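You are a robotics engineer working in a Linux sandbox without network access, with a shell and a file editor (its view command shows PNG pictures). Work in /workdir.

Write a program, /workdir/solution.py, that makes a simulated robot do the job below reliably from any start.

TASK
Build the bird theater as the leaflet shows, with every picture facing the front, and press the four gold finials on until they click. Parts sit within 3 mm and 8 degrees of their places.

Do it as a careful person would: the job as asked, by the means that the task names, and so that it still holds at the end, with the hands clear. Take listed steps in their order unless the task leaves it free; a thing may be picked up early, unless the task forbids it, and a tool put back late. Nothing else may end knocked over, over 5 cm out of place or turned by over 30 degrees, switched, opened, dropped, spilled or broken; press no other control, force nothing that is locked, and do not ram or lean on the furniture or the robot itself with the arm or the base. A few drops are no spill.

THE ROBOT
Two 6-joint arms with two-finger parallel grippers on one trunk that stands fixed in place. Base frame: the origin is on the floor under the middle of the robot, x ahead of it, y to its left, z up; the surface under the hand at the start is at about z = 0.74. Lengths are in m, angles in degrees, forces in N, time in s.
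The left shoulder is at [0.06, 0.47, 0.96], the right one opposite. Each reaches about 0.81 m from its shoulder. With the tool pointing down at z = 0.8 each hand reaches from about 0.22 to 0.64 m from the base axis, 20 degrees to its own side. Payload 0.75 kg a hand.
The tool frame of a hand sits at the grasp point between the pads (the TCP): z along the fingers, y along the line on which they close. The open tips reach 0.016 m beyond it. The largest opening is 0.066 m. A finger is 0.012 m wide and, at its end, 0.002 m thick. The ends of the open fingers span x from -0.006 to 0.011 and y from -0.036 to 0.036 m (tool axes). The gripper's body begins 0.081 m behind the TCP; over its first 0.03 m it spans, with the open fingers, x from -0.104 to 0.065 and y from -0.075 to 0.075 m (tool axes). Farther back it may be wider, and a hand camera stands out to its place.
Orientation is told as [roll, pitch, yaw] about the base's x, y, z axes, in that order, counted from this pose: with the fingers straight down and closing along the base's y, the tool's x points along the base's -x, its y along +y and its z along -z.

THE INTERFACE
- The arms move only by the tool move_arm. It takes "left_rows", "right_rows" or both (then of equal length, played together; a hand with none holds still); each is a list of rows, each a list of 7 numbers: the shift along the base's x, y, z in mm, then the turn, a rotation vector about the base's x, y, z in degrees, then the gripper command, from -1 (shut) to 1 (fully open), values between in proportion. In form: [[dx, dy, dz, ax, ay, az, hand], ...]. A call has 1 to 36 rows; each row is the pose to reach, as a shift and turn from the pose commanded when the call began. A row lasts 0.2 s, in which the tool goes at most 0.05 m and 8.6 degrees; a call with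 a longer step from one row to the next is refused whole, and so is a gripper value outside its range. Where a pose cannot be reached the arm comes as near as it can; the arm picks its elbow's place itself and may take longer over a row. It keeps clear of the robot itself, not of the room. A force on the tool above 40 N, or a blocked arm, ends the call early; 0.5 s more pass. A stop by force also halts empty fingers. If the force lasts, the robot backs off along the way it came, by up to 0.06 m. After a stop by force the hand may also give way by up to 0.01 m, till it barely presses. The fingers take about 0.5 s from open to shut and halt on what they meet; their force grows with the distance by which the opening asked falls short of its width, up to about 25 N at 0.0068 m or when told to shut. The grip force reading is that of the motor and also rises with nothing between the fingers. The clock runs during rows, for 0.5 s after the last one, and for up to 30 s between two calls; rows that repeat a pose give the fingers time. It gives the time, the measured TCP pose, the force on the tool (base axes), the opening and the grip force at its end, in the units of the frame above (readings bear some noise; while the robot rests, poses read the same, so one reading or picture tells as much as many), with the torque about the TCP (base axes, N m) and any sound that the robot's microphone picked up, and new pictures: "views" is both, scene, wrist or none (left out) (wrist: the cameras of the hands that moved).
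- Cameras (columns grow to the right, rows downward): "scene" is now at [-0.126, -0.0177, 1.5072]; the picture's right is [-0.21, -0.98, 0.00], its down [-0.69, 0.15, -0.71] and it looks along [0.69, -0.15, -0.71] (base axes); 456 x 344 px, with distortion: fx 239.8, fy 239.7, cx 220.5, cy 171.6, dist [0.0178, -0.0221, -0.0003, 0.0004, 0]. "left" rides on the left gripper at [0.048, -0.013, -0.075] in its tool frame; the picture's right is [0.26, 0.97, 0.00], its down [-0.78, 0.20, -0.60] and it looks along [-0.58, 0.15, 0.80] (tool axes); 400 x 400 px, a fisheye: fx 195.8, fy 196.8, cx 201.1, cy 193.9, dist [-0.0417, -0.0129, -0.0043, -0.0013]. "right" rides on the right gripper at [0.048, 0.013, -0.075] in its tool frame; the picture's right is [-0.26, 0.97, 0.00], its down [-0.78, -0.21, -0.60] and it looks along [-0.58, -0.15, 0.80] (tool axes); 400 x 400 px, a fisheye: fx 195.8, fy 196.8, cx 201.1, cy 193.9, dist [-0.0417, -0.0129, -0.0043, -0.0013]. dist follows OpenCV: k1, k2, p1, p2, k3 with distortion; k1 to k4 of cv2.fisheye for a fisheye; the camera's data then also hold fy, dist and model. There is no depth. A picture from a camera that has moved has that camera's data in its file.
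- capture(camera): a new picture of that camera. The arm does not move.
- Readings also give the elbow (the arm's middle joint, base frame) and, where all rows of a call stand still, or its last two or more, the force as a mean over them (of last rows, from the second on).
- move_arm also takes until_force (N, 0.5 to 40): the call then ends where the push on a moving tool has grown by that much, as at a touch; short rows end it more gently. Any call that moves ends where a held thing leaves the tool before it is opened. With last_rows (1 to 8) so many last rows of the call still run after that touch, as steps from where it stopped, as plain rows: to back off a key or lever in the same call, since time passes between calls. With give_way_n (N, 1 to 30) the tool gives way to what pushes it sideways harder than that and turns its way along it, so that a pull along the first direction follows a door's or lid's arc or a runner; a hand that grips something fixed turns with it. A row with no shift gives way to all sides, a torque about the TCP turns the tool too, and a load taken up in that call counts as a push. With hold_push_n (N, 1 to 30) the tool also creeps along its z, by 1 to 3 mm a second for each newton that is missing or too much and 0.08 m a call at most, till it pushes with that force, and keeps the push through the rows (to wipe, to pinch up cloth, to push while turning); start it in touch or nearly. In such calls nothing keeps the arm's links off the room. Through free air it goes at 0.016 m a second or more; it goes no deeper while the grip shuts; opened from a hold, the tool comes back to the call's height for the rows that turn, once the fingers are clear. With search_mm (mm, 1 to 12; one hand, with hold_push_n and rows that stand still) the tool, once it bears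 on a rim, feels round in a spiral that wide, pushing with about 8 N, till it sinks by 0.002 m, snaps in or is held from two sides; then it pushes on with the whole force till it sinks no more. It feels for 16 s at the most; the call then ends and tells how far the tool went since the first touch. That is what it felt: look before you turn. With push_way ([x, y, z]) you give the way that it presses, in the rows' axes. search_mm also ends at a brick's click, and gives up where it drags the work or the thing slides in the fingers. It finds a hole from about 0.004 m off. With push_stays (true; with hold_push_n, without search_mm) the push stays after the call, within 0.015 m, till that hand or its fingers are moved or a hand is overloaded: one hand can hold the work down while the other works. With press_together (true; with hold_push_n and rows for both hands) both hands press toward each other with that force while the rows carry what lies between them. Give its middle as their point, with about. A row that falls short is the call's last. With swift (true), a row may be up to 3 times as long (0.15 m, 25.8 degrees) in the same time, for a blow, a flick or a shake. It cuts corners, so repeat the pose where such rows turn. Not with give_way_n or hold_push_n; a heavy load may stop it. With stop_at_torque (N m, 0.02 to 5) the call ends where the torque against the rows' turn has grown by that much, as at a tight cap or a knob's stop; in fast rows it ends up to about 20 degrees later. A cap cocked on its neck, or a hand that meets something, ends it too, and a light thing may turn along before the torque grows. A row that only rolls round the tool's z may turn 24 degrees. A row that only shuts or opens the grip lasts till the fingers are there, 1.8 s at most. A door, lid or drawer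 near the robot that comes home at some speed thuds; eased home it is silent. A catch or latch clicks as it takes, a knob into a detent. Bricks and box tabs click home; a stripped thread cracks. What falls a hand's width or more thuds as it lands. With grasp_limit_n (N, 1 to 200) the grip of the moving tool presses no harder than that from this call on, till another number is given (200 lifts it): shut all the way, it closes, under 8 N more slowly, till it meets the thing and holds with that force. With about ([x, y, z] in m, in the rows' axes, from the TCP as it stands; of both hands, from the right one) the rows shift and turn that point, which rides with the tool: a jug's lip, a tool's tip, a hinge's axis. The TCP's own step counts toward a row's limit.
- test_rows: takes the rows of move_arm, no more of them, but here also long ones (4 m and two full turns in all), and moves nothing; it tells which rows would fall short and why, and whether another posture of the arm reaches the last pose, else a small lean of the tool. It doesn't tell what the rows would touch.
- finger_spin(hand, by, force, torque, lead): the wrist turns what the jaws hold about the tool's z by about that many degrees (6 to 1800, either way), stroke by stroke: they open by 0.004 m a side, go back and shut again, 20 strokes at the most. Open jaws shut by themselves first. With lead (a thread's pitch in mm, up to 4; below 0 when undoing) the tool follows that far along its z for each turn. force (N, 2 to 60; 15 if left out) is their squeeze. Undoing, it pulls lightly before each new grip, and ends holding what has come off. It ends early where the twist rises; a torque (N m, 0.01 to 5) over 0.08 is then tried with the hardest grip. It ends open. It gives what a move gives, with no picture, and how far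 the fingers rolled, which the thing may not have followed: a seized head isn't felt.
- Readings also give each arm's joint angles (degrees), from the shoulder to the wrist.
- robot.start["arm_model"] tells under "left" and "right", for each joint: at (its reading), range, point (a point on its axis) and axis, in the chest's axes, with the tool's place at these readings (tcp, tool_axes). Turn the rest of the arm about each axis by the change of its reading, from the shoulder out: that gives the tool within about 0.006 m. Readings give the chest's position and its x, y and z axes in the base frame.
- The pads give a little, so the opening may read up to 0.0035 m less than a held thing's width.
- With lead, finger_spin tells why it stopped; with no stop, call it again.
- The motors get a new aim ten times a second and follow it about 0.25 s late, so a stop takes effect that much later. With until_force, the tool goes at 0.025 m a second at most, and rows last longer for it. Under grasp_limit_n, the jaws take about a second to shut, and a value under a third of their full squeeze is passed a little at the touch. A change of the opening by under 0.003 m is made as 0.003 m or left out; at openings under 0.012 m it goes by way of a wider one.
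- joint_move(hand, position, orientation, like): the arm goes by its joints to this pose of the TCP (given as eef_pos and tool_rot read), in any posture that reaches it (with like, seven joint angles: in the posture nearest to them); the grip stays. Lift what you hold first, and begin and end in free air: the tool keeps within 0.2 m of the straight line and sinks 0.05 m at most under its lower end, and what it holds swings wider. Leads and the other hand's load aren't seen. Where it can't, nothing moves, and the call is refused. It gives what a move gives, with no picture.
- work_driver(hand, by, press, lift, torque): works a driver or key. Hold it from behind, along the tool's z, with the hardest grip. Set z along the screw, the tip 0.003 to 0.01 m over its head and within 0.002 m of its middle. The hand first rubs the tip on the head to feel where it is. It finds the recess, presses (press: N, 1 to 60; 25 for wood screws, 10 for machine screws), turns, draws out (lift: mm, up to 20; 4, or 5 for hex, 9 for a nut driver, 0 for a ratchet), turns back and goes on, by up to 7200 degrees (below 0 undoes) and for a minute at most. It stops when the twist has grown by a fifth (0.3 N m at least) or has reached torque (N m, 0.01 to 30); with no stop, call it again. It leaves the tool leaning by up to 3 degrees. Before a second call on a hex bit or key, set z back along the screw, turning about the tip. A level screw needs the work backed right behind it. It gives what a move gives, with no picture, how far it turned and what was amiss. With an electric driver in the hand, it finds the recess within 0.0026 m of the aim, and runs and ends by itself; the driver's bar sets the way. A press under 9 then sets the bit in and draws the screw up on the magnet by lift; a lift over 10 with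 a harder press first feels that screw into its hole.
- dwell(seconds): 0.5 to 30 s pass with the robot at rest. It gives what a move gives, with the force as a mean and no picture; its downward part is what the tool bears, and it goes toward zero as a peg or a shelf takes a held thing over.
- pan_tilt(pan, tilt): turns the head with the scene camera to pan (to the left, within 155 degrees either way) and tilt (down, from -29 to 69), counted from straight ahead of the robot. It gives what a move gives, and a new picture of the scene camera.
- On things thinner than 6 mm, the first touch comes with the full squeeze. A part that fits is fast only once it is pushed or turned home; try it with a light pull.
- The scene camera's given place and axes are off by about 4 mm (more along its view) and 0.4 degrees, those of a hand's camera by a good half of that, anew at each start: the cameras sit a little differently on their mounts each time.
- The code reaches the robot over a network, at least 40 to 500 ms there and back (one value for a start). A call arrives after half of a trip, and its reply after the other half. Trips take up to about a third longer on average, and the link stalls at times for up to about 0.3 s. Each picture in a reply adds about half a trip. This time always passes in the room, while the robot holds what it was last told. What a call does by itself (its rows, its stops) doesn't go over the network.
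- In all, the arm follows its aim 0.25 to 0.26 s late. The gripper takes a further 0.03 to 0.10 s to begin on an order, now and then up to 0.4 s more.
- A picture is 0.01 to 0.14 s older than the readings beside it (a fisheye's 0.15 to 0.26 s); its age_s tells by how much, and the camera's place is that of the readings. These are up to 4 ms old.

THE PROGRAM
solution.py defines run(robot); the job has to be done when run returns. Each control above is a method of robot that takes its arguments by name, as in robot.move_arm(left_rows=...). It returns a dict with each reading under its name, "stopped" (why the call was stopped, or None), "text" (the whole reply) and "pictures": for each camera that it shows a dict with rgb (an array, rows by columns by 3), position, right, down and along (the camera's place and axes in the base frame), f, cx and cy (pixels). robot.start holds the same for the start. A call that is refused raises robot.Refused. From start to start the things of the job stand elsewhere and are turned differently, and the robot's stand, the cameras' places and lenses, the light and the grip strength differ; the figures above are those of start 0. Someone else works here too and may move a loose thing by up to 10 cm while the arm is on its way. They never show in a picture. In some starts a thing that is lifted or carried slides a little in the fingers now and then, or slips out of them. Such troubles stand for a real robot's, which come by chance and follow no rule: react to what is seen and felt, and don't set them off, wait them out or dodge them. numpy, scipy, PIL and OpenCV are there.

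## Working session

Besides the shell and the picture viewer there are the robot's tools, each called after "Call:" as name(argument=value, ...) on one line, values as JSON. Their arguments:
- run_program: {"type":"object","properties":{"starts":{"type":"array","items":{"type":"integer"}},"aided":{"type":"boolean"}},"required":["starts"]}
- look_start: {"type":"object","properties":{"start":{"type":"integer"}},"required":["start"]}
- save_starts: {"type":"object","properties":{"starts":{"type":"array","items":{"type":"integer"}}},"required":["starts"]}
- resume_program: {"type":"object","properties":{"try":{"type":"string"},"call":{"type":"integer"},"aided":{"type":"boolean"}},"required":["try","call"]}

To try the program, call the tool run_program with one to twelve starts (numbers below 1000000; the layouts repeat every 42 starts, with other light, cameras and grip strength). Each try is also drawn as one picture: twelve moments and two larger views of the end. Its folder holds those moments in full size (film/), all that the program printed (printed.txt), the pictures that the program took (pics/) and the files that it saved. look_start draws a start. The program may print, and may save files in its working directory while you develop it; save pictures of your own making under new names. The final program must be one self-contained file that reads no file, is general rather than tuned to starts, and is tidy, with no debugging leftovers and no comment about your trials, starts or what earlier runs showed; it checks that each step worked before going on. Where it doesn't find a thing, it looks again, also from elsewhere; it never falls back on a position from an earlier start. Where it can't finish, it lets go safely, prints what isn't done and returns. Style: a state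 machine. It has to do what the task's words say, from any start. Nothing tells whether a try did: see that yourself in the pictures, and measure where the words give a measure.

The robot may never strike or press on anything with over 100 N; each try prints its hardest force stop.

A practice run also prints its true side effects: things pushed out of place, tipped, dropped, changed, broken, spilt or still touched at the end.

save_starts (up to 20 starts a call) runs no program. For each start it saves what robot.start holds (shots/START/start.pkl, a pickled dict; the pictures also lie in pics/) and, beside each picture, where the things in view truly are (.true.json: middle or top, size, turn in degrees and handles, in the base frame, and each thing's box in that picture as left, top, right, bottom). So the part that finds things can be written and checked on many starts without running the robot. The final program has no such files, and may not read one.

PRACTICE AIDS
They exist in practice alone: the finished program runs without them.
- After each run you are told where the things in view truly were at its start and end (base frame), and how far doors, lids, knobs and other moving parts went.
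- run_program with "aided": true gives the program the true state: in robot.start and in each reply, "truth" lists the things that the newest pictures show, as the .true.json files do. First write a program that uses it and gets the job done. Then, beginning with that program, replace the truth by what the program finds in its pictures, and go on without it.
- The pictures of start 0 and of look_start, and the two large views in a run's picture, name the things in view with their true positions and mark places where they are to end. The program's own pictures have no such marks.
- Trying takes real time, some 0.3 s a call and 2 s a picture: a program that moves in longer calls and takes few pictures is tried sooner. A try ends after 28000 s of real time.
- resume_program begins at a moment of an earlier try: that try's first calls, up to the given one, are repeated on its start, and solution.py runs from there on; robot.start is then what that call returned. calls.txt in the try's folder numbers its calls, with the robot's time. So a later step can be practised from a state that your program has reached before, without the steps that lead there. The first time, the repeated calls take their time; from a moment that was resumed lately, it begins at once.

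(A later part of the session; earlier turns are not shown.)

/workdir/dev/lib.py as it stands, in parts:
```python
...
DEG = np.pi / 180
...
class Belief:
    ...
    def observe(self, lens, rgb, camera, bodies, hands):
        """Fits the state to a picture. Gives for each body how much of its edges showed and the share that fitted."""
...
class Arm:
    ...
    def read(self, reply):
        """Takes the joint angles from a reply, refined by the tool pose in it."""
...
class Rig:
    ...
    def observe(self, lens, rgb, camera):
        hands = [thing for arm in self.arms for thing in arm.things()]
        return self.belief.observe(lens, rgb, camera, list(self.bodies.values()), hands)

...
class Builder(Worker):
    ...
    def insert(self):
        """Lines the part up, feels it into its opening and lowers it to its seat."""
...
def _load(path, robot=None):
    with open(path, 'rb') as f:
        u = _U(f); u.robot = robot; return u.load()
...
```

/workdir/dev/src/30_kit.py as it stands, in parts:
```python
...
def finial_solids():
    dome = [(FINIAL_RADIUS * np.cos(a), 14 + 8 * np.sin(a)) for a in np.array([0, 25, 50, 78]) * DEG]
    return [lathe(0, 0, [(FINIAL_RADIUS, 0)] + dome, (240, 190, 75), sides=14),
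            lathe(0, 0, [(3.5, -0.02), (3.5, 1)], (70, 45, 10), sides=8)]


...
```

```bash
cd /workdir/dev/src; cat 60_skills* 
```

```text
# ---------------------------------------------------------------------------------------------
# Moving about the board
# ---------------------------------------------------------------------------------------------
CRUISE_HEIGHT = BOARD_TOP + POST_TOP + 25
FINE = 1 / spread((1, 1, 3), 1.5)
TABLE_AND_STAND = [box((200, 1200), both(900), (700, BOARD_TOP - 10), TABLE), box((-300, 215), both(700), (700, 836), BLACK)]
BEHIND_BOARD = [Solid([(x + 0.35 * z, y, z) for x in (185, 400) for y in both(300) for z in (-10, 300)], TABLE)]


def gap(points, things, limit=15.0):
    """The least distance, up to a limit, between points and things."""
    low, high = points.min(0), points.max(0)
    for solids, T in things:
        middles = apply(T, [solid.middle for solid in solids])
        outside = norm(middles - np.clip(middles, low, high), axis=1)
        near = [solid for solid, far in zip(solids, outside) if far < solid.radius + limit]
        local = apply(inv(T), points) if near else None
        for solid in near:
            close = local[(np.abs(local - solid.middle) < solid.half + limit).all(1)]
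            limit = min(limit, solid.distance(close).min(initial=limit))
    return limit


def crowding(distance):
    return np.inf if distance < 2 else max(0, 8 - distance) / 6


class Worker(Rig):
    """Ways of moving about the board and of taking, aligning and releasing parts."""

    def __init__(self, robot):
        super().__init__(robot)
        self.board = self.floor = self.home = None

    def other(self, arm):
        return self.left if arm is self.right else self.right

    def outline(self, arm, T):
        """Points all over a hand and what it holds."""
        points = arm.points(T, max(arm.opening, arm.grip))
        if arm.held:
            points = np.vstack([points, apply(T @ arm.held.local.value, SKINS[arm.held.name][0])])
        return points

    def things(self, *spared):
        """What stands on the board."""
        return [(SOLIDS[name], body.pose) for name, body in self.bodies.items()
                if body not in spared and not isinstance(body.carrier, Arm)]

    def room(self):
        return [(TABLE_AND_STAND, np.eye(4)), (BEHIND_BOARD, self.home)]

    def aloft(self, arm, T):
        return shift(z=max(0, CRUISE_HEIGHT - self.outline(arm, T)[:, 2].min())) @ T

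    def route(self, arm, goal):
        """Up, across above everything on the board, and down to the goal."""
        path = arm.line(self.aloft(arm, arm.pose), 20)
        for q in arm.swing(self.aloft(arm, goal), 28 if arm.held else 38, path[-1]):
            raised = arm.joints_for(self.aloft(arm, arm.pose_at(q)), q)
            path.append(q if raised is None else raised)
        return path + arm.line(goal, 20, path[-1])

    def hands_meet(self, paths):
        count = max(map(len, paths.values()))
        for row in list(range(0, count, 2)) + [count]:
            left, right = [arm.pose_at(paths[arm][:row + 1][-1]) if arm in paths else arm.pose for arm in self.arms]
            if gap(self.outline(self.left, left), self.right.things(right), 25) < 25:
                return True
        return False

    def travel(self, goals):
        """Takes arms to their goals; if the hands would meet on the way, they step aside first."""
        paths = {arm: self.route(arm, goal) for arm, goal in goals.items()}
        if self.hands_meet(paths):
            for arm in self.arms:
                if not arm.held and (arm not in goals or len(goals) == 2):
                    self.move({arm: self.route(arm, self.aside(arm))})
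            paths = {arm: self.route(arm, goal) for arm, goal in goals.items()}
        self.move(paths)

    @staticmethod
    def aside(arm):
        return hand_at((340, arm.sign * 430, 1000), 0)

    def go(self, arm, goal, pace=12, **options):
        self.move({arm: arm.line(goal, pace)}, **options)

    def strain(self, arm, T, rise=0.0):
        """How awkward a pose, and the way up from it, is for an arm."""
        q, top = arm.joints_for(T), arm.joints_for(shift(z=rise) @ T)
        if q is None or top is None:
            return np.inf
        q = np.array([q, top]) / DEG
        elbow, wrist = q[:, 2].min(), q[:, 4].min()
        if elbow < 33 or wrist < 15 or np.abs(q[:, 3]).max() > 100 or np.abs(q[:, 5]).max() > 160 or q[:, 4].max() > 117:
            return np.inf
        return (max(0, 70 - elbow) / 25) ** 2 + (max(0, 35 - wrist) / 20) ** 2 + (q[0, 5] / 250) ** 2

    def watch(self, arm, busy):
        """A pose from which a hand's camera sees the theater, clear of where the other hand will be."""
        others = [thing for T in busy for thing in self.other(arm).things(T)]
        for x, y, z, yaw, tilt in ((-150, 50, 95, 15, 50), (-160, 100, 135, 30, 45), (-120, 190, 160, 55, 40)):
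            T = self.board.pose @ hand_at((x, arm.sign * y, z), -arm.sign * yaw, tilt)
            points = arm.points(T, WIDE_OPEN)
            if self.strain(arm, T, 50) < np.inf and gap(points, self.things() + self.room()) > 10 and gap(points, others, 30) >= 30:
                return T
        return self.aside(arm)

    # --- the board ---
    def station(self, arm):
        """Where the board should lie for an arm to work on the theater."""
        x = self.home[0, 3]
        x = min(x, max(400, x - (70 if x < 510 else 135)))
        return shift(x, 45 if arm is self.left else -110 - 1.1 * max(0, x - 400), BOARD_TOP)

    def handle(self, arm, goal):
        """Where a hand best takes the board: at the cutouts' rack or at a card stand."""
        if arm is self.right:
            options = [Grasp(hand_at((RACK[0], RACK[1] + y, 4), 90), 26, 44, abs(y) / 100) for y in (0, -60, 60, -30, 30)]
        else:
            options = [Grasp(hand_at((*STANDS[k], 8), -90), 18, 38, cost) for cost, k in enumerate((3, 4, 1, 2))]
        held = [self.bodies[name] for name in (*SLOTS, *GROOVES) if name in self.bodies]
        costs = [grasp.cost + self.strain(arm, self.board.pose @ grasp.tool, 130) + self.strain(arm, goal @ grasp.tool, 130)
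                 + crowding(gap(arm.points(self.board.pose @ grasp.tool, grasp.opening), self.things(*held)))
                 for grasp in options]
        if min(costs) == np.inf:
            raise Trouble('the board cannot be taken hold of')
        return options[np.argmin(costs)]

    def slide_board(self, goal):
        """Slides the board over the table with both hands. Pushed away, its front is raised a little,
        since its feet may hang over the table's edge."""
        handles = {arm: self.handle(arm, goal) for arm in self.arms}
        for arm, handle in handles.items():
            arm.grip = handle.opening
        self.travel({arm: self.board.pose @ shift(z=100) @ handle.tool for arm, handle in handles.items()})
        for height in (25, 0):
            for arm in self.arms:
                self.look(arm)
            self.move({arm: arm.line(self.board.pose @ shift(z=height) @ handle.tool, 15) for arm, handle in handles.items()})
        self.set_grip(dict.fromkeys(self.arms, 0))
        try:
            if any(abs(arm.opening - handle.width + 1) > 4 for arm, handle in handles.items()):
                raise Trouble('the board is not in both hands')
            self.drag(goal, 10 if goal[0, 3] > self.board.pose[0, 3] + 30 else 0)
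        finally:
            self.set_grip({arm: handle.opening for arm, handle in handles.items()})
            self.move({arm: arm.line(shift(z=100) @ arm.pose, 15) for arm in self.arms})
        for arm in self.arms:
            self.look(arm)

    def drag(self, goal, lift):
        start = self.board.pose
        start = shift(*start[:3, 3]) @ turn(Z, heading(start))
        held = {arm: inv(start) @ arm.pose for arm in self.arms}
        change = difference(start, goal) * [1, 1, 0, 0, 0, 1]
        up = [shift(z=z) for z in np.linspace(0, lift, 4)]
        way = [T @ start for T in up] + [up[-1] @ displaced(start, part * change) for part in eased(norm(change[:2]) / 6)]
        way += [T @ displaced(start, change) for T in up[::-1]]
        paths = {arm: [arm.joints_for(T @ held[arm], arm.q) for T in way] for arm in self.arms}
        if any(q is None for path in paths.values() for q in path):
            raise Trouble('the board cannot be taken that far')
        try:
            self.move(paths, free=False)
        finally:
            now, then = [np.array([T[:2, 3] for T in poses]) for poses in ([arm.pose for arm in held], held.values())]
            turned = turn(Z, (np.arctan2(*(now[0] - now[1])[::-1]) - np.arctan2(*(then[0] - then[1])[::-1])) / DEG)
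            self.board.place(None, shift(*(now.mean(0) - turned[:2, :2] @ then.mean(0)), BOARD_TOP) @ turned,
                             spread((4, 4, 1), (0.1, 0.5, 0.8)))
            for name in self.bodies:
                self.unsettle(name, 2)

    def unsettle(self, name, amount=1.0):
        """Allows for what a jolt does to a thing."""
        body = self.bodies[name]
        if name == 'board' or isinstance(body.carrier, Arm):
            return
        if name in SLOTS or name in GROOVES:
            body.local.loosen(amount * spread((0.2, 0.3, 0.05), (0.1, 0.8, 0.3)))
        elif name == 'floor' or body.carrier is self.floor:
            body.local.loosen(amount * spread((0.15, 0.15, 0.02), (0.03, 0.03, 0.1)))
        else:
            body.local.loosen(amount * spread((1, 1, 0.05), (0.05, 0.05, 1)), pose(body.local.value[:3, :3].T))

    # --- the parts ---
    def options(self, arm, name, T, grasp, opening, rise, board, crowd):
        """The cost and the turn of the best of a part's like poses for a grasp, were the board at a given place."""
        best = np.inf, None
        moved = board @ inv(self.board.pose)
        costs = [self.strain(arm, moved @ T @ alike @ grasp.tool, rise) for alike in ALIKE[name]]
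        for k in np.argsort(costs):
            if costs[k] >= best[0]:
                break
            tool = T @ ALIKE[name][k] @ grasp.tool
            key = tool.round(1).tobytes(), opening
            if key not in crowd:
                crowd[key] = crowding(gap(arm.points(tool, opening), self.things(self.bodies[name])))
            cost = costs[k] + crowd[key] + crowding(gap(arm.points(moved @ tool, opening), self.room()) - 3)
            best = min(best, (cost, ALIKE[name][k]), key=lambda option: option[0])
        return best

    def plan(self, name, goal, boards):
        """The cheapest way to take a part to a goal: cost, place of the board, arm, grasp, the part's turn."""
        part, best, crowd = self.bodies[name], (np.inf, None, None, None, None), {}
        for (board, toll), arm, grasp in itertools.product(boards, self.arms, GRASPS[name]):
            if toll + grasp.cost >= best[0]:
                continue
            cost, turned = self.options(arm, name, part.pose, grasp, grasp.opening, CRUISE_HEIGHT - BOARD_TOP, board, crowd)
            cost += toll + grasp.cost
            if cost < best[0]:
                cost += self.options(arm, name, goal, grasp, grasp.width + 12, CRUISE_HEIGHT - goal[2, 3], board, crowd)[0]
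                best = min(best, (cost, board, arm, grasp, turned), key=lambda plan: plan[0])
        return best

    def loosen_hold(self, arm, amount):
        """Allows for a part's sliding and turning between the fingertips."""
        arm.held.local.loosen(amount * spread((1, 0.1, 1), (0.4, 1.6, 0.3)), inv(arm.held.local.value) @ shift(*FINGERTIP))

    def take(self, arm, part, grasp):
        """Shuts the fingers on a part."""
        self.set_grip({arm: 0})
        if not grasp.width - max(1.6, 0.2 * grasp.width) < arm.opening < grasp.width + 1.5:
            raise Trouble('the %s is not between the fingers' % part.name)
        off = log(inv(arm.pose) @ part.pose @ grasp.tool) * [1, 0, 1, 0, 1, 0]
        part.place(arm, exp(off) @ inv(grasp.tool), spread(0.2, 0.6))
        arm.held = part
        self.loosen_hold(arm, 0.8)

    def guide(self, arm, goal, offsets, **options):
        """Leads the held part through places counted from its goal. Gives its height over the goal."""
        path = [arm.joints_for(goal @ shift(*offset) @ inv(arm.held.local.value), arm.q) for offset in offsets]
        if any(q is None for q in path):
            raise Trouble('the %s arm cannot reach there' % arm.side)
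        self.move({arm: path}, free=False, **options)
        return (inv(goal) @ arm.held.pose)[2, 3]

    def lower(self, arm, goal, height, pace, **options):
        now = (inv(goal) @ arm.held.pose)[2, 3]
        return self.guide(arm, goal, [(0, 0, now + part * (height - now)) for part in eased(abs(height - now) / pace)], **options)

    def wiggle(self, arm, goal, height, size):
        """Rubs the held part lightly to and fro, so that it finds its way in."""
        u = np.linspace(0, 1, 32)[1:]
        swell = np.minimum(1, np.minimum(4 * u, 8 * (1 - u)))
        offsets = zip(size * swell * np.sin(8 * np.pi * u), 0.8 * size * np.sin(2 * np.pi * u), height + 0 * u)
        return self.guide(arm, goal, offsets, hold=True)

    def let_go(self, arm, opening, carrier):
        """Opens the fingers and draws them straight up."""
        part = arm.held
        part.place(carrier, inv(carrier.pose) @ part.pose, spread(1, 1.5))
        arm.held = None
        self.set_grip({arm: opening})
        self.go(arm, shift(z=45) @ arm.pose, 9)
```

```bash
cd /workdir/dev/src; cat 70_builder*; cd ..; cat harness.py usual.py e11.py mk mkr t12.py
```

```text
# ---------------------------------------------------------------------------------------------
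# The state machine: each state is a method that returns the next one
# ---------------------------------------------------------------------------------------------
class Builder(Worker):
    CALIBRATION = [(-30, 260, 200, 0, 0, 66), (20, 240, 170, 90, 0, 38), (20, 210, 150, 65, 30, 66), (-30, 300, 150, 15, 25, 66)]

    def __init__(self, robot):
        super().__init__(robot)
        self.todo, self.troubles = list(LEAFLET), 0
        self.arm = self.grasp = self.view = None

    def run(self):
        state = self.survey
        while state:
            try:
                state = state()
            except (Trouble, self.robot.Refused) as trouble:
                state = self.recover(trouble)

    @property
    def step(self):
        return self.todo[0]

    @property
    def part(self):
        return self.bodies[self.step.name]

    @property
    def goal(self):
        return self.floor.pose @ self.step.goal

    def survey(self):
        """Finds the board and calibrates arms and cameras on it."""
        self.move({arm: arm.swing(self.aside(arm), 35) for arm in self.arms})
        picture = self.robot.pan_tilt(pan=0, tilt=52)['pictures']['scene']
        rgb = picture['rgb'].astype(np.float32)
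        self.head.place(None, camera_pose(picture), spread(5, 0.5))
        self.home, score = find_board(self.head_lens, rgb, self.head.pose)
        self.board = self.add('board', None, self.home, spread((6, 6, 0.3), (0.05, 0.05, 1.5)))
        self.floor = self.add('floor', self.board, np.eye(4), spread((0.4, 0.4, 0.1), (0.05, 0.05, 0.3)))
        self.observe(self.head_lens, rgb, self.head)
        self.stock(rgb)
        x, y = min(self.home[0, 3] - 120, 400), self.home[1, 3] / 2
        for k, (dx, dy, z, yaw, tilt, opening) in enumerate(self.CALIBRATION):
            for arm in self.arms:
                arm.grip = opening
            self.travel({arm: hand_at((x + dx, y + arm.sign * dy, BOARD_TOP + z), -arm.sign * yaw, tilt) for arm in self.arms})
            for arm in self.arms:
                rgb = self.picture(arm)
                if k < 2:
                    arm.find_fingers(rgb)
                self.observe(arm.lens, rgb, arm.camera)
        self.home = self.board.pose
        return self.choose

    def choose(self):
        """Picks the arm, the grasp and the place of the board for the next step."""
        if not self.todo:
            return self.put_back
        for name in self.bodies:
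            self.unsettle(name, 0.3)
        here = self.board.pose
        stations = [(T, 1.5) for T in map(self.station, self.arms) if norm(difference(here, T)[:2]) > 25]
        cost, board, self.arm, self.grasp, turned = self.plan(self.step.name, self.goal, [(here, 0)] + stations)
        if cost == np.inf:
            raise Trouble('there is no way to move the %s' % self.step.name)
        if board is not here:
            self.slide_board(board)
            self.view = None
            return self.choose
        self.grasp = self.grasp._replace(tool=turned @ self.grasp.tool)
        return self.fetch

    def fetch(self):
        """Takes the part, looking at it on the way down."""
        arm, part, grasp, other = self.arm, self.part, self.grasp, self.other(self.arm)
        tall = apply(part.pose, SKINS[part.name][0])[:, 2].max() - apply(part.pose @ grasp.tool, FINGERTIP)[2]
        view = self.watch(other, [part.pose @ grasp.tool, self.placing(inv(grasp.tool))])
        arm.grip, other.grip = grasp.opening, WIDE_OPEN
        goals = {arm: shift(z=tall + 40) @ part.pose @ grasp.tool}
        if norm(difference(other.pose, view) / spread(1, 1)) > 10:
            goals[other] = view
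        self.travel(goals)
        for height in (tall + 6, 0):
            self.unsettle(part.name)
            self.confirm(part, [arm])
            self.go(arm, shift(z=height) @ part.pose @ grasp.tool, 10)
        self.settle(arm, part.pose @ grasp.tool, within=1.5, tries=3)
        self.take(arm, part, grasp)
        self.go(arm, shift(z=30) @ arm.pose, 6, free=False)
        return self.carry

    def confirm(self, part, arms):
        reports = [self.look(arm)[part.name] for arm in arms]
        if max(count * (share - 0.35) for count, share in reports) < 1:
            raise Trouble('the %s is not where it should be' % part.name)

    def placing(self, held):
        """The tool's pose at which a part that is held so sits at its goal."""
        rise = CRUISE_HEIGHT - self.goal[2, 3]
        grasp = self.grasp._replace(tool=inv(held))
        cost, turned = self.options(self.arm, self.step.name, self.goal, grasp, grasp.width + 12, rise, self.board.pose, {})
        if cost == np.inf:
            raise Trouble('the %s cannot be set in as it is held' % self.step.name)
        return self.goal @ turned @ grasp.tool

    def carry(self):
        """Brings the part over its place."""
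        arm, part = self.arm, self.part
        self.turned = inv(self.goal) @ self.placing(part.local.value) @ part.local.value
        self.travel({arm: self.goal @ self.turned @ shift(z=self.step.entry + 22) @ inv(part.local.value)})
        self.loosen_hold(arm, 2)
        self.confirm(part, [self.other(arm), arm])
        return self.insert

    def insert(self):
        """Lines the part up, feels it into its opening and lowers it to its seat."""
        arm, part, entry = self.arm, self.part, self.step.entry
        for attempt in range(5):
            def over():
                return self.goal @ self.turned @ shift(z=entry + 5) @ inv(part.local.value)

            self.go(arm, over(), 6, free=not attempt)
            self.loosen_hold(arm, 0.5 + attempt)
            self.confirm(part, [self.other(arm), arm])
            self.settle(arm, over(), apply(part.local.value, Z * 0), 0.9, FINE, 3)
            goal = self.goal @ self.turned
            if self.lower(arm, goal, entry - 2.5, 1.5) > entry - 1.8:
                self.wiggle(arm, goal, entry - 2.5, 3.2 + 0.6 * attempt)
            if self.lower(arm, goal, entry - 7, 1.5, hold=True) < entry - 3.5:
                break
        else:
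            raise Trouble('the %s does not go in' % part.name)
        for height in np.linspace(entry - 7, -2, int(entry / 20) + 2)[1:]:
            if self.lower(arm, goal, height, 4, hold=True) > max(height, 0) + 3:
                self.wiggle(arm, goal, height, 3)
        return self.release

    def release(self):
        arm = self.arm
        self.let_go(arm, max(14, self.grasp.width + 10), self.floor)
        return self.press if self.step.name in FINIALS else self.check

    def press(self):
        """Presses a finial home with the shut fingertips."""
        arm, part = self.arm, self.part
        arm.grip = 0
        grasp = Grasp(hand_at((0, 0, FINIAL_LENGTH), 0), 0, 0, 0)
        cost, turned = self.options(arm, part.name, self.goal, grasp, 0, 40, self.board.pose, {})
        self.travel({arm: self.goal @ turned @ shift(z=25) @ grasp.tool})
        self.confirm(part, [self.other(arm), arm])
        top = shift(z=(inv(self.goal) @ part.pose)[2, 3]) @ self.goal @ turned @ grasp.tool
        self.go(arm, shift(z=4) @ top, 6)
        self.settle(arm, shift(z=4) @ top, within=0.7, weights=FINE)
        self.go(arm, shift(z=-1) @ top, 1.5, free=False)
        self.heard, q = '', arm.q
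        for newtons in range(4, 30, 4):
            self.send({arm: [arm.servo.bearing(q, newtons - 2)] + [arm.servo.bearing(q, newtons)] * 2})
            note('press', newtons, six(inv(top) @ arm.pose), self.robot.last[arm.side + '_ft_force'])
            q = arm.q
            if 'click' in self.heard:
                break
        self.send({arm: [arm.servo.bearing(q, part * newtons) for part in np.linspace(1, 0, 5)]})
        self.go(arm, shift(z=35) @ top, 8, free=False)
        part.local.loosen(spread((0.5, 0.5, 3), (1, 1, 0.01)))
        return self.check

    def check(self):
        """Looks whether the part sits in its place."""
        self.confirm(self.part, [self.other(self.arm), self.arm])
        middle = shift(*SKINS[self.part.name][0].mean(0))
        miss = log(inv(self.goal @ self.turned @ middle) @ self.part.pose @ middle) / spread(1, 1)
        note('PLACED', self.part.name, miss)
        if norm(miss[:2]) > 3 or abs(miss[2]) > 2.2 or norm(miss[3:5]) > 7:
            raise Trouble('the %s does not sit right' % self.part.name)
        self.todo.pop(0)
        return self.choose

    def put_back(self):
        goal = shift(x=-8) @ self.home
        if norm(difference(self.board.pose, goal)[:2]) > 20:
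            self.slide_board(goal)
        self.travel({arm: self.aside(arm) for arm in self.arms})

    def recover(self, trouble):
        raise trouble



# ---- development harness (not part of the final program) ----
import pickle, sys, time, os, io, traceback
np.set_printoptions(precision=2, suppress=True, linewidth=200)
class _P(pickle.Pickler):
    def persistent_id(self, o):
        if isinstance(o, Lens): return ('lens', o.focal, o.middle, o.dist, o.fisheye, o.height, o.width)
        if isinstance(o, _Robot): return ('robot',)
    def reducer_override(self, o):
        return NotImplemented
_LENS = {}
class _U(pickle.Unpickler):
    robot = None
    def find_class(self, m, n):
        if n == 'Dev' and n not in globals(): n = 'Builder'
        return globals()[n] if n in globals() and not m.startswith(('numpy', 'scipy', 'builtins')) else super().find_class(m, n)
    def persistent_load(self, p):
        if p[0] == 'robot': return self.robot
        k = (tuple(p[1]), tuple(p[2]))
        if k not in _LENS:
            _LENS[k] = Lens(dict(f=p[1][0], fy=p[1][1], cx=p[2][0], cy=p[2][1], dist=p[3], model='fisheye' if p[4] else 'radial', rgb=np.zeros((p[5], p[6], 3))))
        return _LENS[k]
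def _dump(o, path):
    import types
    m = sys.modules.setdefault(Lens.__module__, types.ModuleType(Lens.__module__))
    for k, v in list(globals().items()):
        if isinstance(v, type) and v.__module__ == Lens.__module__: setattr(m, k, v)
    with open(path, 'wb') as f: _P(f).dump(o)
def _load(path, robot=None):
    with open(path, 'rb') as f:
        u = _U(f); u.robot = robot; return u.load()
class _Robot:
    def __init__(s, r): s.r = r; s.start = r.start; s.Refused = r.Refused; s.n = 0; s.t = 0; s.last = r.start; s.truth = r.start.get('truth'); s.log = []
    def __getattr__(s, k):
        def call(**kw):
            r = getattr(s.r, k)(**kw); s.n += 1; s.t = r.get('t', s.t)
            if 't' in r: s.last = r
            if r.get('truth'): s.truth = r['truth']
            s.log.append((s.n, k, kw, {a: b for a, b in r.items() if a != 'pictures'}))
            extra = [l for l in r.get('text', '').split('\n') if l and not l.startswith(('t:', 'left_', 'right_', 'chest', 'head pan', 'left joints', 'right joints')) and 'picture' not in l and k != 'capture']
            if extra or r.get('stopped'): note('  REPLY', r.get('stopped'), extra)
            return r
        return call
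_R = None; _OUT = None; _K = [0]
def note(*a):
    print('[%d %.0fs]' % ((_R.n, _R.t) if _R else (0, 0)), *a, file=_OUT, flush=True)
_observe = Rig.observe
def _logged(self, lens, rgb, camera, *a, **k):
    if _R is None: return _observe(self, lens, rgb, camera, *a, **k)
    _K[0] += 1; side = camera.carrier.side if camera.carrier else 'head'
    _dump((self, lens, rgb.astype(np.uint8), camera, _R.truth), 'obs/%04d.pkl' % _R.n)
    T0 = inv(camera.pose) @ self.bodies['board'].pose; t = time.process_time()
    rep = _observe(self, lens, rgb, camera, *a, **k)
    d = log(inv(camera.pose) @ self.bodies['board'].pose @ inv(T0))
    note('  look', side, 'jump %.1fmm %.2fdeg %.1fs' % (norm(d[:3]), norm(d[3:]) / DEG, time.process_time() - t), ' '.join('%s:%d/%.2f' % (n.replace(' card', '').replace('inial ', '').replace(' wall', 'W'), c, f) for n, (c, f) in rep.items() if c > 8))
    return rep
Rig.observe = _logged
def truth(name):
    return [(np.array(t['centre']) * 1000, t['yaw'], t['tilt']) for t in (_R.truth or []) if name in t['name']]
def run(robot):
    global _R, _OUT
    _OUT = open('out.txt', 'w'); os.makedirs('obs', exist_ok=True); os.makedirs('snap', exist_ok=True)
    _R = _Robot(robot)
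    try: main(_R)
    except Exception:
        note(traceback.format_exc()); print(traceback.format_exc()[-400:])
    finally:
        pickle.dump(_R.log, open('log.pkl', 'wb'))
_move = Rig.move
def _checked(self, paths, **k):
    if _R is not None and 'board' in self.bodies:
        for arm, path in paths.items():
            if len(path) < 14 or not k.get('free', True): continue
            best = min((gap(self.outline(arm, arm.pose_at(path[i])), self.things() + self.room()), i) for i in list(range(0, len(path), 3)) + [len(path) - 1])
            if best[0] < 4: note('  CLEAR', arm.side, 'things %.0f@%d of %d' % (best + (len(path),)))
    return _move(self, paths, **k)
Rig.move = _checked
_guide = Worker.guide
def _guided(self, arm, goal, offsets, **k):
    offsets = list(offsets); h = _guide(self, arm, goal, offsets, **k)
    note('  guide', len(offsets), 'to %.1f' % offsets[-1][2], six(inv(goal) @ arm.held.pose), self.robot.last[arm.side + '_ft_force'], arm.opening); return h
Worker.guide = _guided
def snap(o, name):
    _dump(o, 'snap/%s_%d.pkl' % (name, _R.n)); note('SNAP', name)
def six(T): return log(T) / spread(1, 1)
def usual(rig,b):
    t=spread((.5,.5,.2),(.3,1,.5))
    for n,(x,y) in zip(GROOVES,STANDS): rig.add(n,b,shift(x,y,SEAT),t)
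    for n,(x,y) in zip(SLOTS,RACK_SLOTS): rig.add(n,b,shift(x,y,SEAT),t)
    t=spread((1,1,.1),(.1,.1,1))
    rig.add('right wall',b,shift(-70,-335),t); rig.add('left wall',b,shift(122,300)@turn(Z,90),t); rig.add('roof',b,shift(65,-200),t)
class Dev(Builder):
    def stock(w,rgb):
        b=w.board; usual(w,b)
        E=Evidence(w.head_lens,rgb,w.head.pose,w.things(w.bodies['roof']),[t for a in w.arms for t in a.things()])
        T,sc=E.best('roof',b.pose@flat_poses(range(-120,130,20),range(-360,370,20),range(0,180,20)),20,20)
        w.bodies['roof'].place(b,inv(b.pose)@T,spread((4,4,.1),(.1,.1,4)))
        fl=truth('floor') or [(b.pose[:3,3],0,0)]
        for n,(c,yaw,tilt) in zip(FINIALS,truth('finial')):
            c=c-[*fl[0][0][:2],750]
            T=shift(*c[:2],0) if c[2]>9.6 else shift(*c[:2],FINIAL_RADIUS)@turn(Z,yaw)@turn(Y,90)@shift(z=-11)
            w.add(n,b,T,spread((3,3,.1),(.1,.1,.01))); note(n,c,yaw,tilt)
        w.observe(w.head_lens,rgb,w.head)
def drive(w,state):
    while state:
        if state.__name__ in('choose','insert','press'): snap(w,state.__name__+'_'+(w.step.name.replace(' ','') if w.todo else 'end'))
        t=time.process_time(); name=state.__name__
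        try: state=state()
        except (Trouble,w.robot.Refused) as e: note('TROUBLE',name,e); state=w.recover(e)
        note('STATE',name,'took %.1f'%(time.process_time()-t),w.step.name if w.todo else '',w.arm and w.arm.side,six(w.grasp.tool) if name=='choose' and w.grasp else '')
RESUME=None
def main(robot):
    if RESUME:
        w=_load(RESUME,robot); drive(w,getattr(w,os.path.basename(RESUME).split('_')[0]))
    else:
        w=Dev(robot); drive(w,w.survey)
#!/bin/bash
# mk [experiment files]: builds /workdir/solution.py with the harness, and dev/lib.py for offline use
cd /workdir/dev; cat src/*.py harness.py > lib.py; cat lib.py "$@" > ../solution.py; python3 -m py_compile ../solution.py
#!/bin/bash
# mkr RUN SNAPNAME : builds a program that goes on from a snapshot
cd /workdir/dev; f=$(ls /workdir/runs/$1/snap/$2*.pkl | head -1); echo "RESUME='$f'" > /tmp/res.py; ./mk ${EXP:-usual.py e11.py} /tmp/res.py; echo $f
from lib import *
from lib import _load
from viz import grid
import sys
def pair(path,scale=1.6):
    w,lens,rgb,cam,truth=_load(path)
    rep=w.observe(lens,rgb.astype(np.float32),cam)
    hands=[t for a in w.arms for t in a.things()]
    dr=draw(lens,cam.pose,[(SOLIDS[n],b.pose) for n,b in w.bodies.items()]+hands,2)[0]
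    f=lambda im:cv2.resize(np.clip(im[...,::-1],0,255).astype(np.uint8),None,fx=scale,fy=scale,interpolation=cv2.INTER_CUBIC)
    return [f(rgb),f(dr)]
if __name__=='__main__':
    ims=[]
    for n in sys.argv[2:]: ims+=pair('/workdir/runs/%s/obs/%04d.pkl'%(sys.argv[1],int(n)))
    cv2.imwrite('../w/a.png',grid(ims,2))
```

```bash
cd /workdir/dev; tail -40 ../runs/019_start21/out.txt | cut -c1-260; ls ../runs/019_start21/obs | tail -5; ls ../runs/019_start21/snap; python3 t12.py 019_start21 174 175
```

```text
[157 581s]   look right jump 0.1mm 0.02deg 0.2s board:118/0.68 roof:505/0.74
[159 586s]   guide 7 to 12.5 [-0.09  0.11 12.9   0.11  0.04 -0.  ] [-1.8, -1.4, -2.1] 17.2
[160 589s]   guide 5 to 8.0 [ 0.41 -0.12  8.09  0.06 -0.34 -0.01] [2.4, 1.4, 2.1] 17.2
[161 591s]   guide 4 to -2.0 [ 0.77  0.44 -0.37  0.27 -0.16  0.1 ] [-1.0, 0.9, 4.7] 17.2
[161 591s] STATE insert took 0.4 roof right 
[163 595s] STATE release took 0.0 roof right 
[164 595s]   look left jump 0.1mm 0.02deg 0.2s board:785/0.78 floor:107/0.41 yellow:16/0.10 brown:22/0.01 red:45/0.07 robin:15/0.15 flower:11/0.35 fern:14/0.00 rightW:29/0.43 leftW:68/0.49 roof:179/0.51 f1:11/0.32 f2:11/0.52
[165 595s]   look right jump 0.2mm 0.03deg 0.1s board:256/0.67 floor:22/0.73 roof:420/0.77 f1:17/0.72
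[165 595s] PLACED roof [ 0.77  0.19 -0.38  0.13  0.21  0.07]
[165 595s] STATE check took 0.3 finial 1 right 
[165 595s] SNAP choose_finial1
[165 595s] STATE choose took 0.5 finial 1 right [   0.06   -0.1    22.95 -148.44   85.7    19.54]
[167 600s]   look right jump 0.3mm 0.07deg 0.2s board:430/0.77 floor:103/0.39 rightW:98/0.62 roof:61/0.31 f1:41/0.64 f2:39/0.56 f3:15/0.23
[169 603s]   look right jump 0.2mm 0.02deg 0.2s board:405/0.77 floor:81/0.29 rightW:90/0.57 roof:24/0.31 f1:55/0.57 f2:54/0.50
[172 609s] STATE fetch took 0.4 finial 1 right 
[174 615s]   look left jump 0.1mm 0.01deg 0.2s board:801/0.79 floor:109/0.40 yellow:16/0.19 brown:20/0.04 red:47/0.06 robin:18/0.15 flower:11/0.33 fern:15/0.00 rightW:24/0.48 leftW:67/0.52 roof:184/0.48 f2:10/0.47 f4:9/0.47
[175 615s]   look right jump 0.5mm 0.11deg 0.2s board:264/0.60 floor:23/0.75 roof:301/0.78 f1:33/0.37
[175 615s] TROUBLE carry the finial 1 is not where it should be
[175 615s] Traceback (most recent call last):
  File "solution.py", line 1548, in run
    try: main(_R)
         ~~~~^^^^
  File "solution.py", line 1598, in main
    w=_load(RESUME,robot); drive(w,getattr(w,os.path.basename(RESUME).split('_')[0]))
                           ~~~~~^^^^^^^^^^^^^^^^^^^^^^^^^^^^^^^^^^^^^^^^^^^^^^^^^^^^^
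  File "solution.py", line 1593, in drive
    except (Trouble,w.robot.Refused) as e: note('TROUBLE',name,e); state=w.recover(e)
                                                                         ~~~~~~~~~^^^
  File "solution.py", line 1482, in recover
    raise trouble
  File "solution.py", line 1592, in drive
    try: state=state()
               ~~~~~^^
  File "solution.py", line 1409, in carry
    self.confirm(part, [self.other(arm), arm])
    ~~~~~~~~~~~~^^^^^^^^^^^^^^^^^^^^^^^^^^^^^^
  File "solution.py", line 1392, in confirm
    raise Trouble('the %s is not where it should be' % part.name)
<run_path>.Trouble: the finial 1 is not where it should be

0165.pkl
0167.pkl
0169.pkl
0174.pkl
0175.pkl
choose_browncard_80.pkl
choose_finial1_165.pkl
choose_greencard_28.pkl
choose_redcard_106.pkl
choose_roof_130.pkl
choose_roof_144.pkl
choose_skycard_0.pkl
choose_yellowcard_53.pkl
insert_browncard_90.pkl
insert_greencard_38.pkl
insert_redcard_116.pkl
insert_roof_154.pkl
insert_skycard_11.pkl
insert_yellowcard_63.pkl
```

View /workdir/w/a.png

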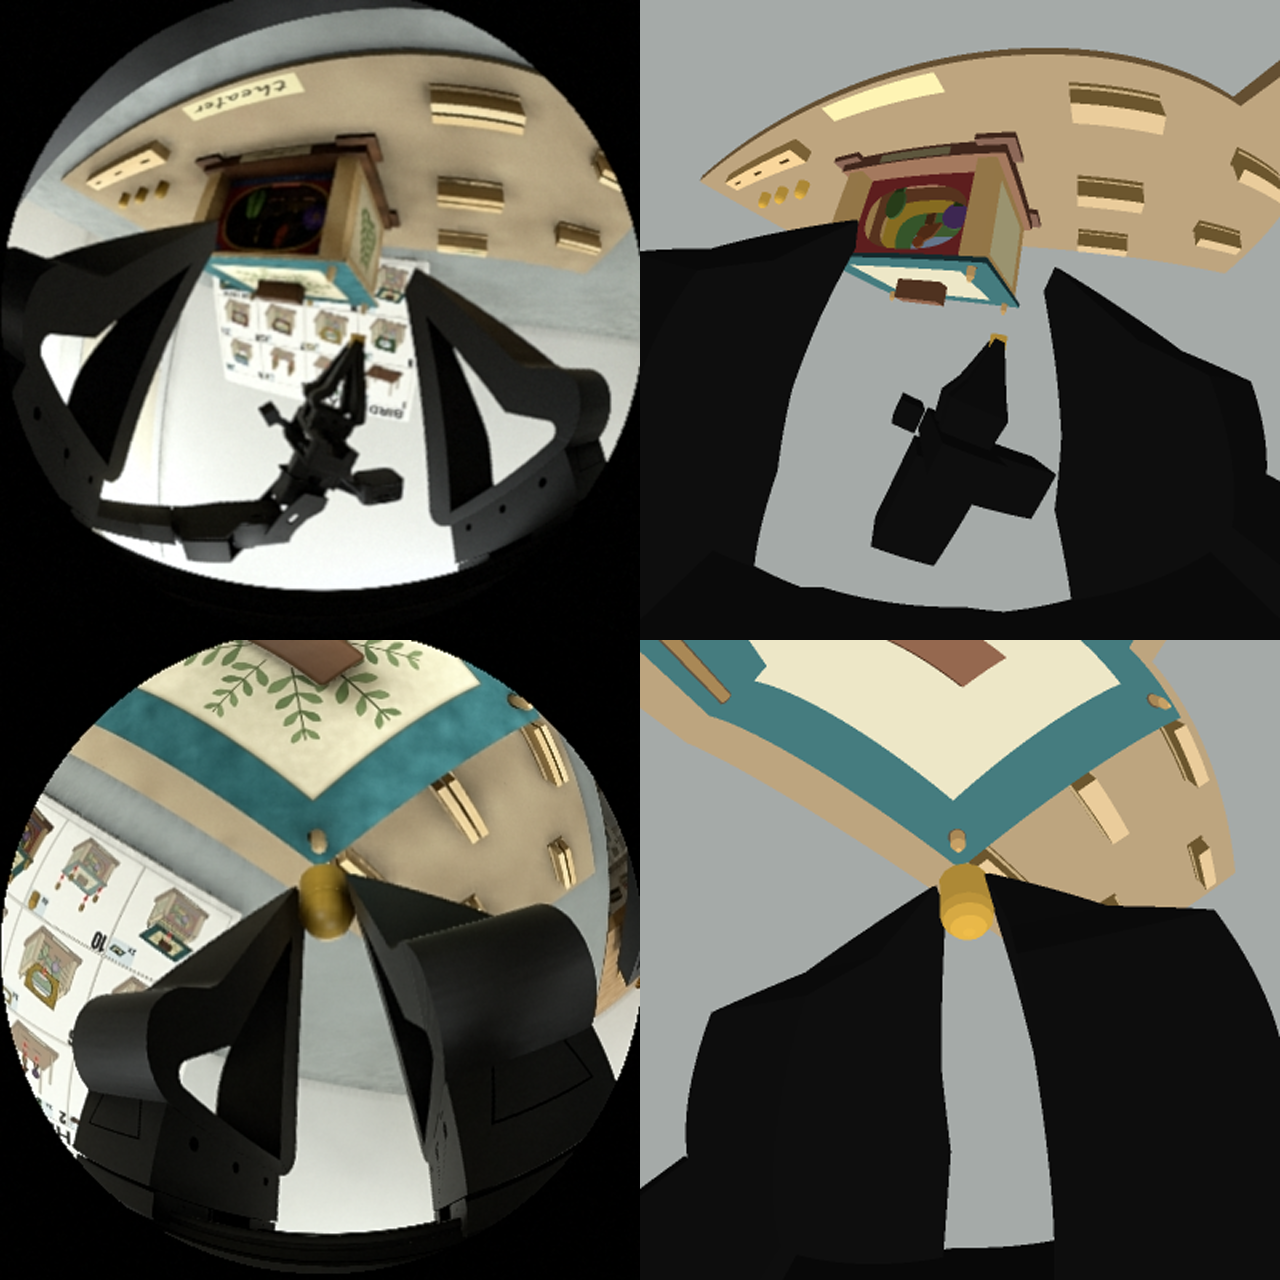

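```bash
cd /workdir/dev; python3 t12.py 019_start21 167 169; cat t9.py t13.py | head -60
```

```text
from lib import *
from lib import _load
from viz import grid
def zoom(path,name,point,half=30,size=420,model=True):
    w,lens,rgb,cam,truth=_load(path)
    rep=w.observe(lens,rgb.astype(np.float32),cam)
    eye=cam.pose; P=apply(w.bodies[name].pose,point); z=P-eye[:3,3]; d=norm(z); z/=d
    x=np.cross(z,Z if abs(z[2])<.9 else X); x/=norm(x); y=np.cross(z,x)
    u,v=np.meshgrid(np.linspace(-half,half,size),np.linspace(-half,half,size))
    D=(u[...,None]*x+v[...,None]*y+d*z)@eye[:3,:3]
    m=lens.project(D).astype(np.float32)
    hands=[t for a in w.arms for t in a.things()]
    dr=draw(lens,eye,[(SOLIDS[n],b.pose) for n,b in w.bodies.items()]+hands,2)[0]
    f=lambda im:np.clip(cv2.remap(im[...,::-1].astype(np.float32),m[...,0],m[...,1],cv2.INTER_LANCZOS4),0,255).astype(np.uint8)
    return [f(rgb)]+([f(dr)] if model else [])
if __name__=='__main__':
    R='/workdir/runs/013_start0/obs/%04d.pkl'
    ims=[]
    for n in (43,46,45): ims+=zoom(R%n,'flower',(0,0,10))
    cv2.imwrite('../w/a.png',grid(ims[::2]+ims[1::2],3))
from lib import *
from lib import _load
from viz import grid
import pickle
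L=pickle.load(open('/workdir/runs/018_start21/log.pkl','rb'))
for k in (3,-1):
    print([(t['name'][:6],t['size'],t['foot_top_z']) for t in L[k][3]['truth'] if 'finial' not in t['name']])
def rect(n,name,origin,U,V,us,vs,s=3,run='018_start21'):
    w,lens,rgb,cam,truth=_load('/workdir/runs/%s/obs/%04d.pkl'%(run,n)); w.observe(lens,rgb.astype(np.float32),cam)
    u,v=np.meshgrid(np.arange(us[0],us[1],1/s),np.arange(vs[1],vs[0],-1/s))
    P=apply(inv(cam.pose)@w.bodies[name].pose,origin+u[...,None]*U+v[...,None]*V); m=lens.project(P).astype(np.float32)
    im=cv2.remap(rgb[...,::-1],m[...,0],m[...,1],cv2.INTER_LANCZOS4)
    for a in range(int(np.ceil(us[0]/10))*10,us[1],10): cv2.line(im,(int((a-us[0])*s),0),(int((a-us[0])*s),10 if a else 25),(0,0,255))
    for a in range(int(np.ceil(vs[0]/10))*10,vs[1],10): cv2.line(im,(0,int((vs[1]-a)*s)),(10 if a else 25,int((vs[1]-a)*s)),(0,0,255))
    return im
if __name__=='__main__':
    ims=[rect(157,'sky card',-X,-Y,Z,(-70,70),(-5,95)),rect(157,'right wall',-7*Y,X,Z,(-70,70),(-5,95)),rect(157,'board',-130*X,-Y,X,(-70,70),(-30,70)),
         rect(157,'board',np.array([-110,-195,14]),-Y,X,(-95,95),(-25,25),2.2),rect(157,'floor',-68*X,-Y,Z,(-95,95),(-10,30),2.2),rect(35,'red card',-X,-Y,Z,(-70,70),(-5,95))]
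    cv2.imwrite('../w/a.png',grid(ims,3))
```

View /workdir/w/a.png

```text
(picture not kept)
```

```bash
cd /workdir/dev; python3 - <<'E'
import re
p='src/30_kit.py'; s=open(p).read()
s=s.replace("np.array([0, 25, 50, 78]) * DEG]","np.array([0, 11, 23, 36, 52, 76]) * DEG]").replace("(240, 190, 75), sides=14)","(225, 175, 62), sides=24)")
open(p,'w').write(s)
E
./mk usual.py e11.py; python3 - <<'E'
import sys; sys.path.insert(0,'/workdir/dev')
from lib import *
from lib import _load
for n in (167,169,174,175):
    w,lens,rgb,cam,truth=_load('/workdir/runs/019_start21/obs/%04d.pkl'%n)
    t=time.time(); rep=w.observe(lens,rgb.astype(np.float32),cam)
    print(n,'%.2f'%(time.time()-t),{k:(round(c),round(f,2)) for k,(c,f) in rep.items() if 'finial' in k})
E
./mkr 019_start21 choose_finial1; head -3 ../runs/019_start21/calls.txt; grep -n "^31[01]\b" ../runs/019_start21/calls.txt; wc -l ../runs/019_start21/calls.txt
```

```text
167 0.18 {'finial 1': (39, np.float64(0.59)), 'finial 2': (37, np.float64(0.47)), 'finial 3': (17, np.float64(0.26)), 'finial 4': (0, np.float64(0.0))}
169 0.18 {'finial 1': (49, np.float64(0.5)), 'finial 2': (51, np.float64(0.48)), 'finial 3': (4, np.float64(0.24)), 'finial 4': (0, np.float64(0.0))}
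174 0.18 {'finial 1': (7, np.float64(0.45)), 'finial 2': (9, np.float64(0.64)), 'finial 3': (8, np.float64(0.6)), 'finial 4': (10, np.float64(0.6))}
175 0.16 {'finial 1': (30, np.float64(0.47)), 'finial 2': (0, np.float64(0.0)), 'finial 3': (0, np.float64(0.0)), 'finial 4': (0, np.float64(0.0))}
/workdir/runs/019_start21/snap/choose_finial1_165.pkl
1 4.5 s move_arm
2 5.8 s pan_tilt
3 10.5 s move_arm
310:310 595.5 s capture
311:311 600.2 s move_arm
320 ../runs/019_start21/calls.txt
```

Call:
resume_program(try="019_start21", call=310, aided=true)

```text
start 21: the program ran to its end; ended at 633 s after 20 calls; force stops 0; side effects: none; picture: runs/020_start21/film.png
truly, at the start (base frame, m): grooved wall middle [0.516, 0.17, 0.793], turned -180.0 degrees; grooved wall middle [0.325, -0.464, 0.793], turned 90.0 degrees; sky card middle [0.49, 0.035, 0.796], turned -90.0 degrees; green hedge card middle [0.43, 0.17, 0.796], turned -90.0 degrees; yellow leaf card middle [0.385, 0.035, 0.796], turned -90.0 degrees; brown leaf card middle [0.305, 0.17, 0.796], turned -90.0 degrees; red curtain card middle [0.279, 0.035, 0.797], turned -90.0 degrees; robin cutout middle [0.285, -0.264, 0.785], turned -90.0 degrees; purple flower cutout middle [0.285, -0.325, 0.78], turned -90.0 degrees; fern cutout middle [0.285, -0.385, 0.778], turned -90.0 degrees; theater roof middle [0.46, -0.33, 0.761], turned -90.0 degrees; gold finial middle [0.347, -0.255, 0.761], turned -90.0 degrees; gold finial middle [0.347, -0.303, 0.761], turned -90.0 degrees; gold finial middle [0.347, -0.351, 0.761], turned -90.0 degrees; gold finial middle [0.347, -0.399, 0.761], turned -90.0 degrees; theater floor middle [0.395, -0.13, 0.807], turned -90.0 degrees
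truly, at the end (base frame, m): grooved wall middle [0.395, -0.036, 0.807], turned -90.0 degrees; grooved wall middle [0.396, -0.169, 0.807], turned 90.0 degrees; sky card middle [0.437, -0.102, 0.806], turned -90.0 degrees; green hedge card middle [0.417, -0.102, 0.806], turned -90.0 degrees; yellow leaf card middle [0.396, -0.103, 0.806], turned -90.0 degrees; brown leaf card middle [0.375, -0.102, 0.806], turned -90.0 degrees; red curtain card middle [0.354, -0.103, 0.806], turned -90.0 degrees; robin cutout middle [0.407, -0.114, 0.785], turned -90.0 degrees; purple flower cutout middle [0.385, -0.076, 0.78], turned -90.0 degrees; fern cutout middle [0.365, -0.132, 0.778], turned -90.0 degrees; theater roof middle [0.397, -0.102, 0.861], turned -90.0 degrees; gold finial middle [0.45, -0.035, 0.867], turned -153.0 degrees; gold finial middle [0.349, -0.276, 0.761], turned -89.0 degrees; gold finial middle [0.349, -0.324, 0.761], turned -90.0 degrees; gold finial middle [0.35, -0.372, 0.761], turned -90.0 degrees; theater floor middle [0.396, -0.102, 0.807], turned -90.0 degrees
^^^^^^^^^^^^^^^^^^^^
  File "solution.py", line 1592, in drive
    try: state=state()
               ~~~~~^^
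  File "solution.py", line 1446, in press
    self.travel({arm: self.goal @ turned @ shift(z=25) @ grasp.tool})
                      ~~~~~~~~~~^~~~~~~~
ValueError: matmul: Input operand 1 does not have enough dimensions (has 0, gufunc core with signature (n?,k),(k,m?)->(n?,m?) requires 1)
```

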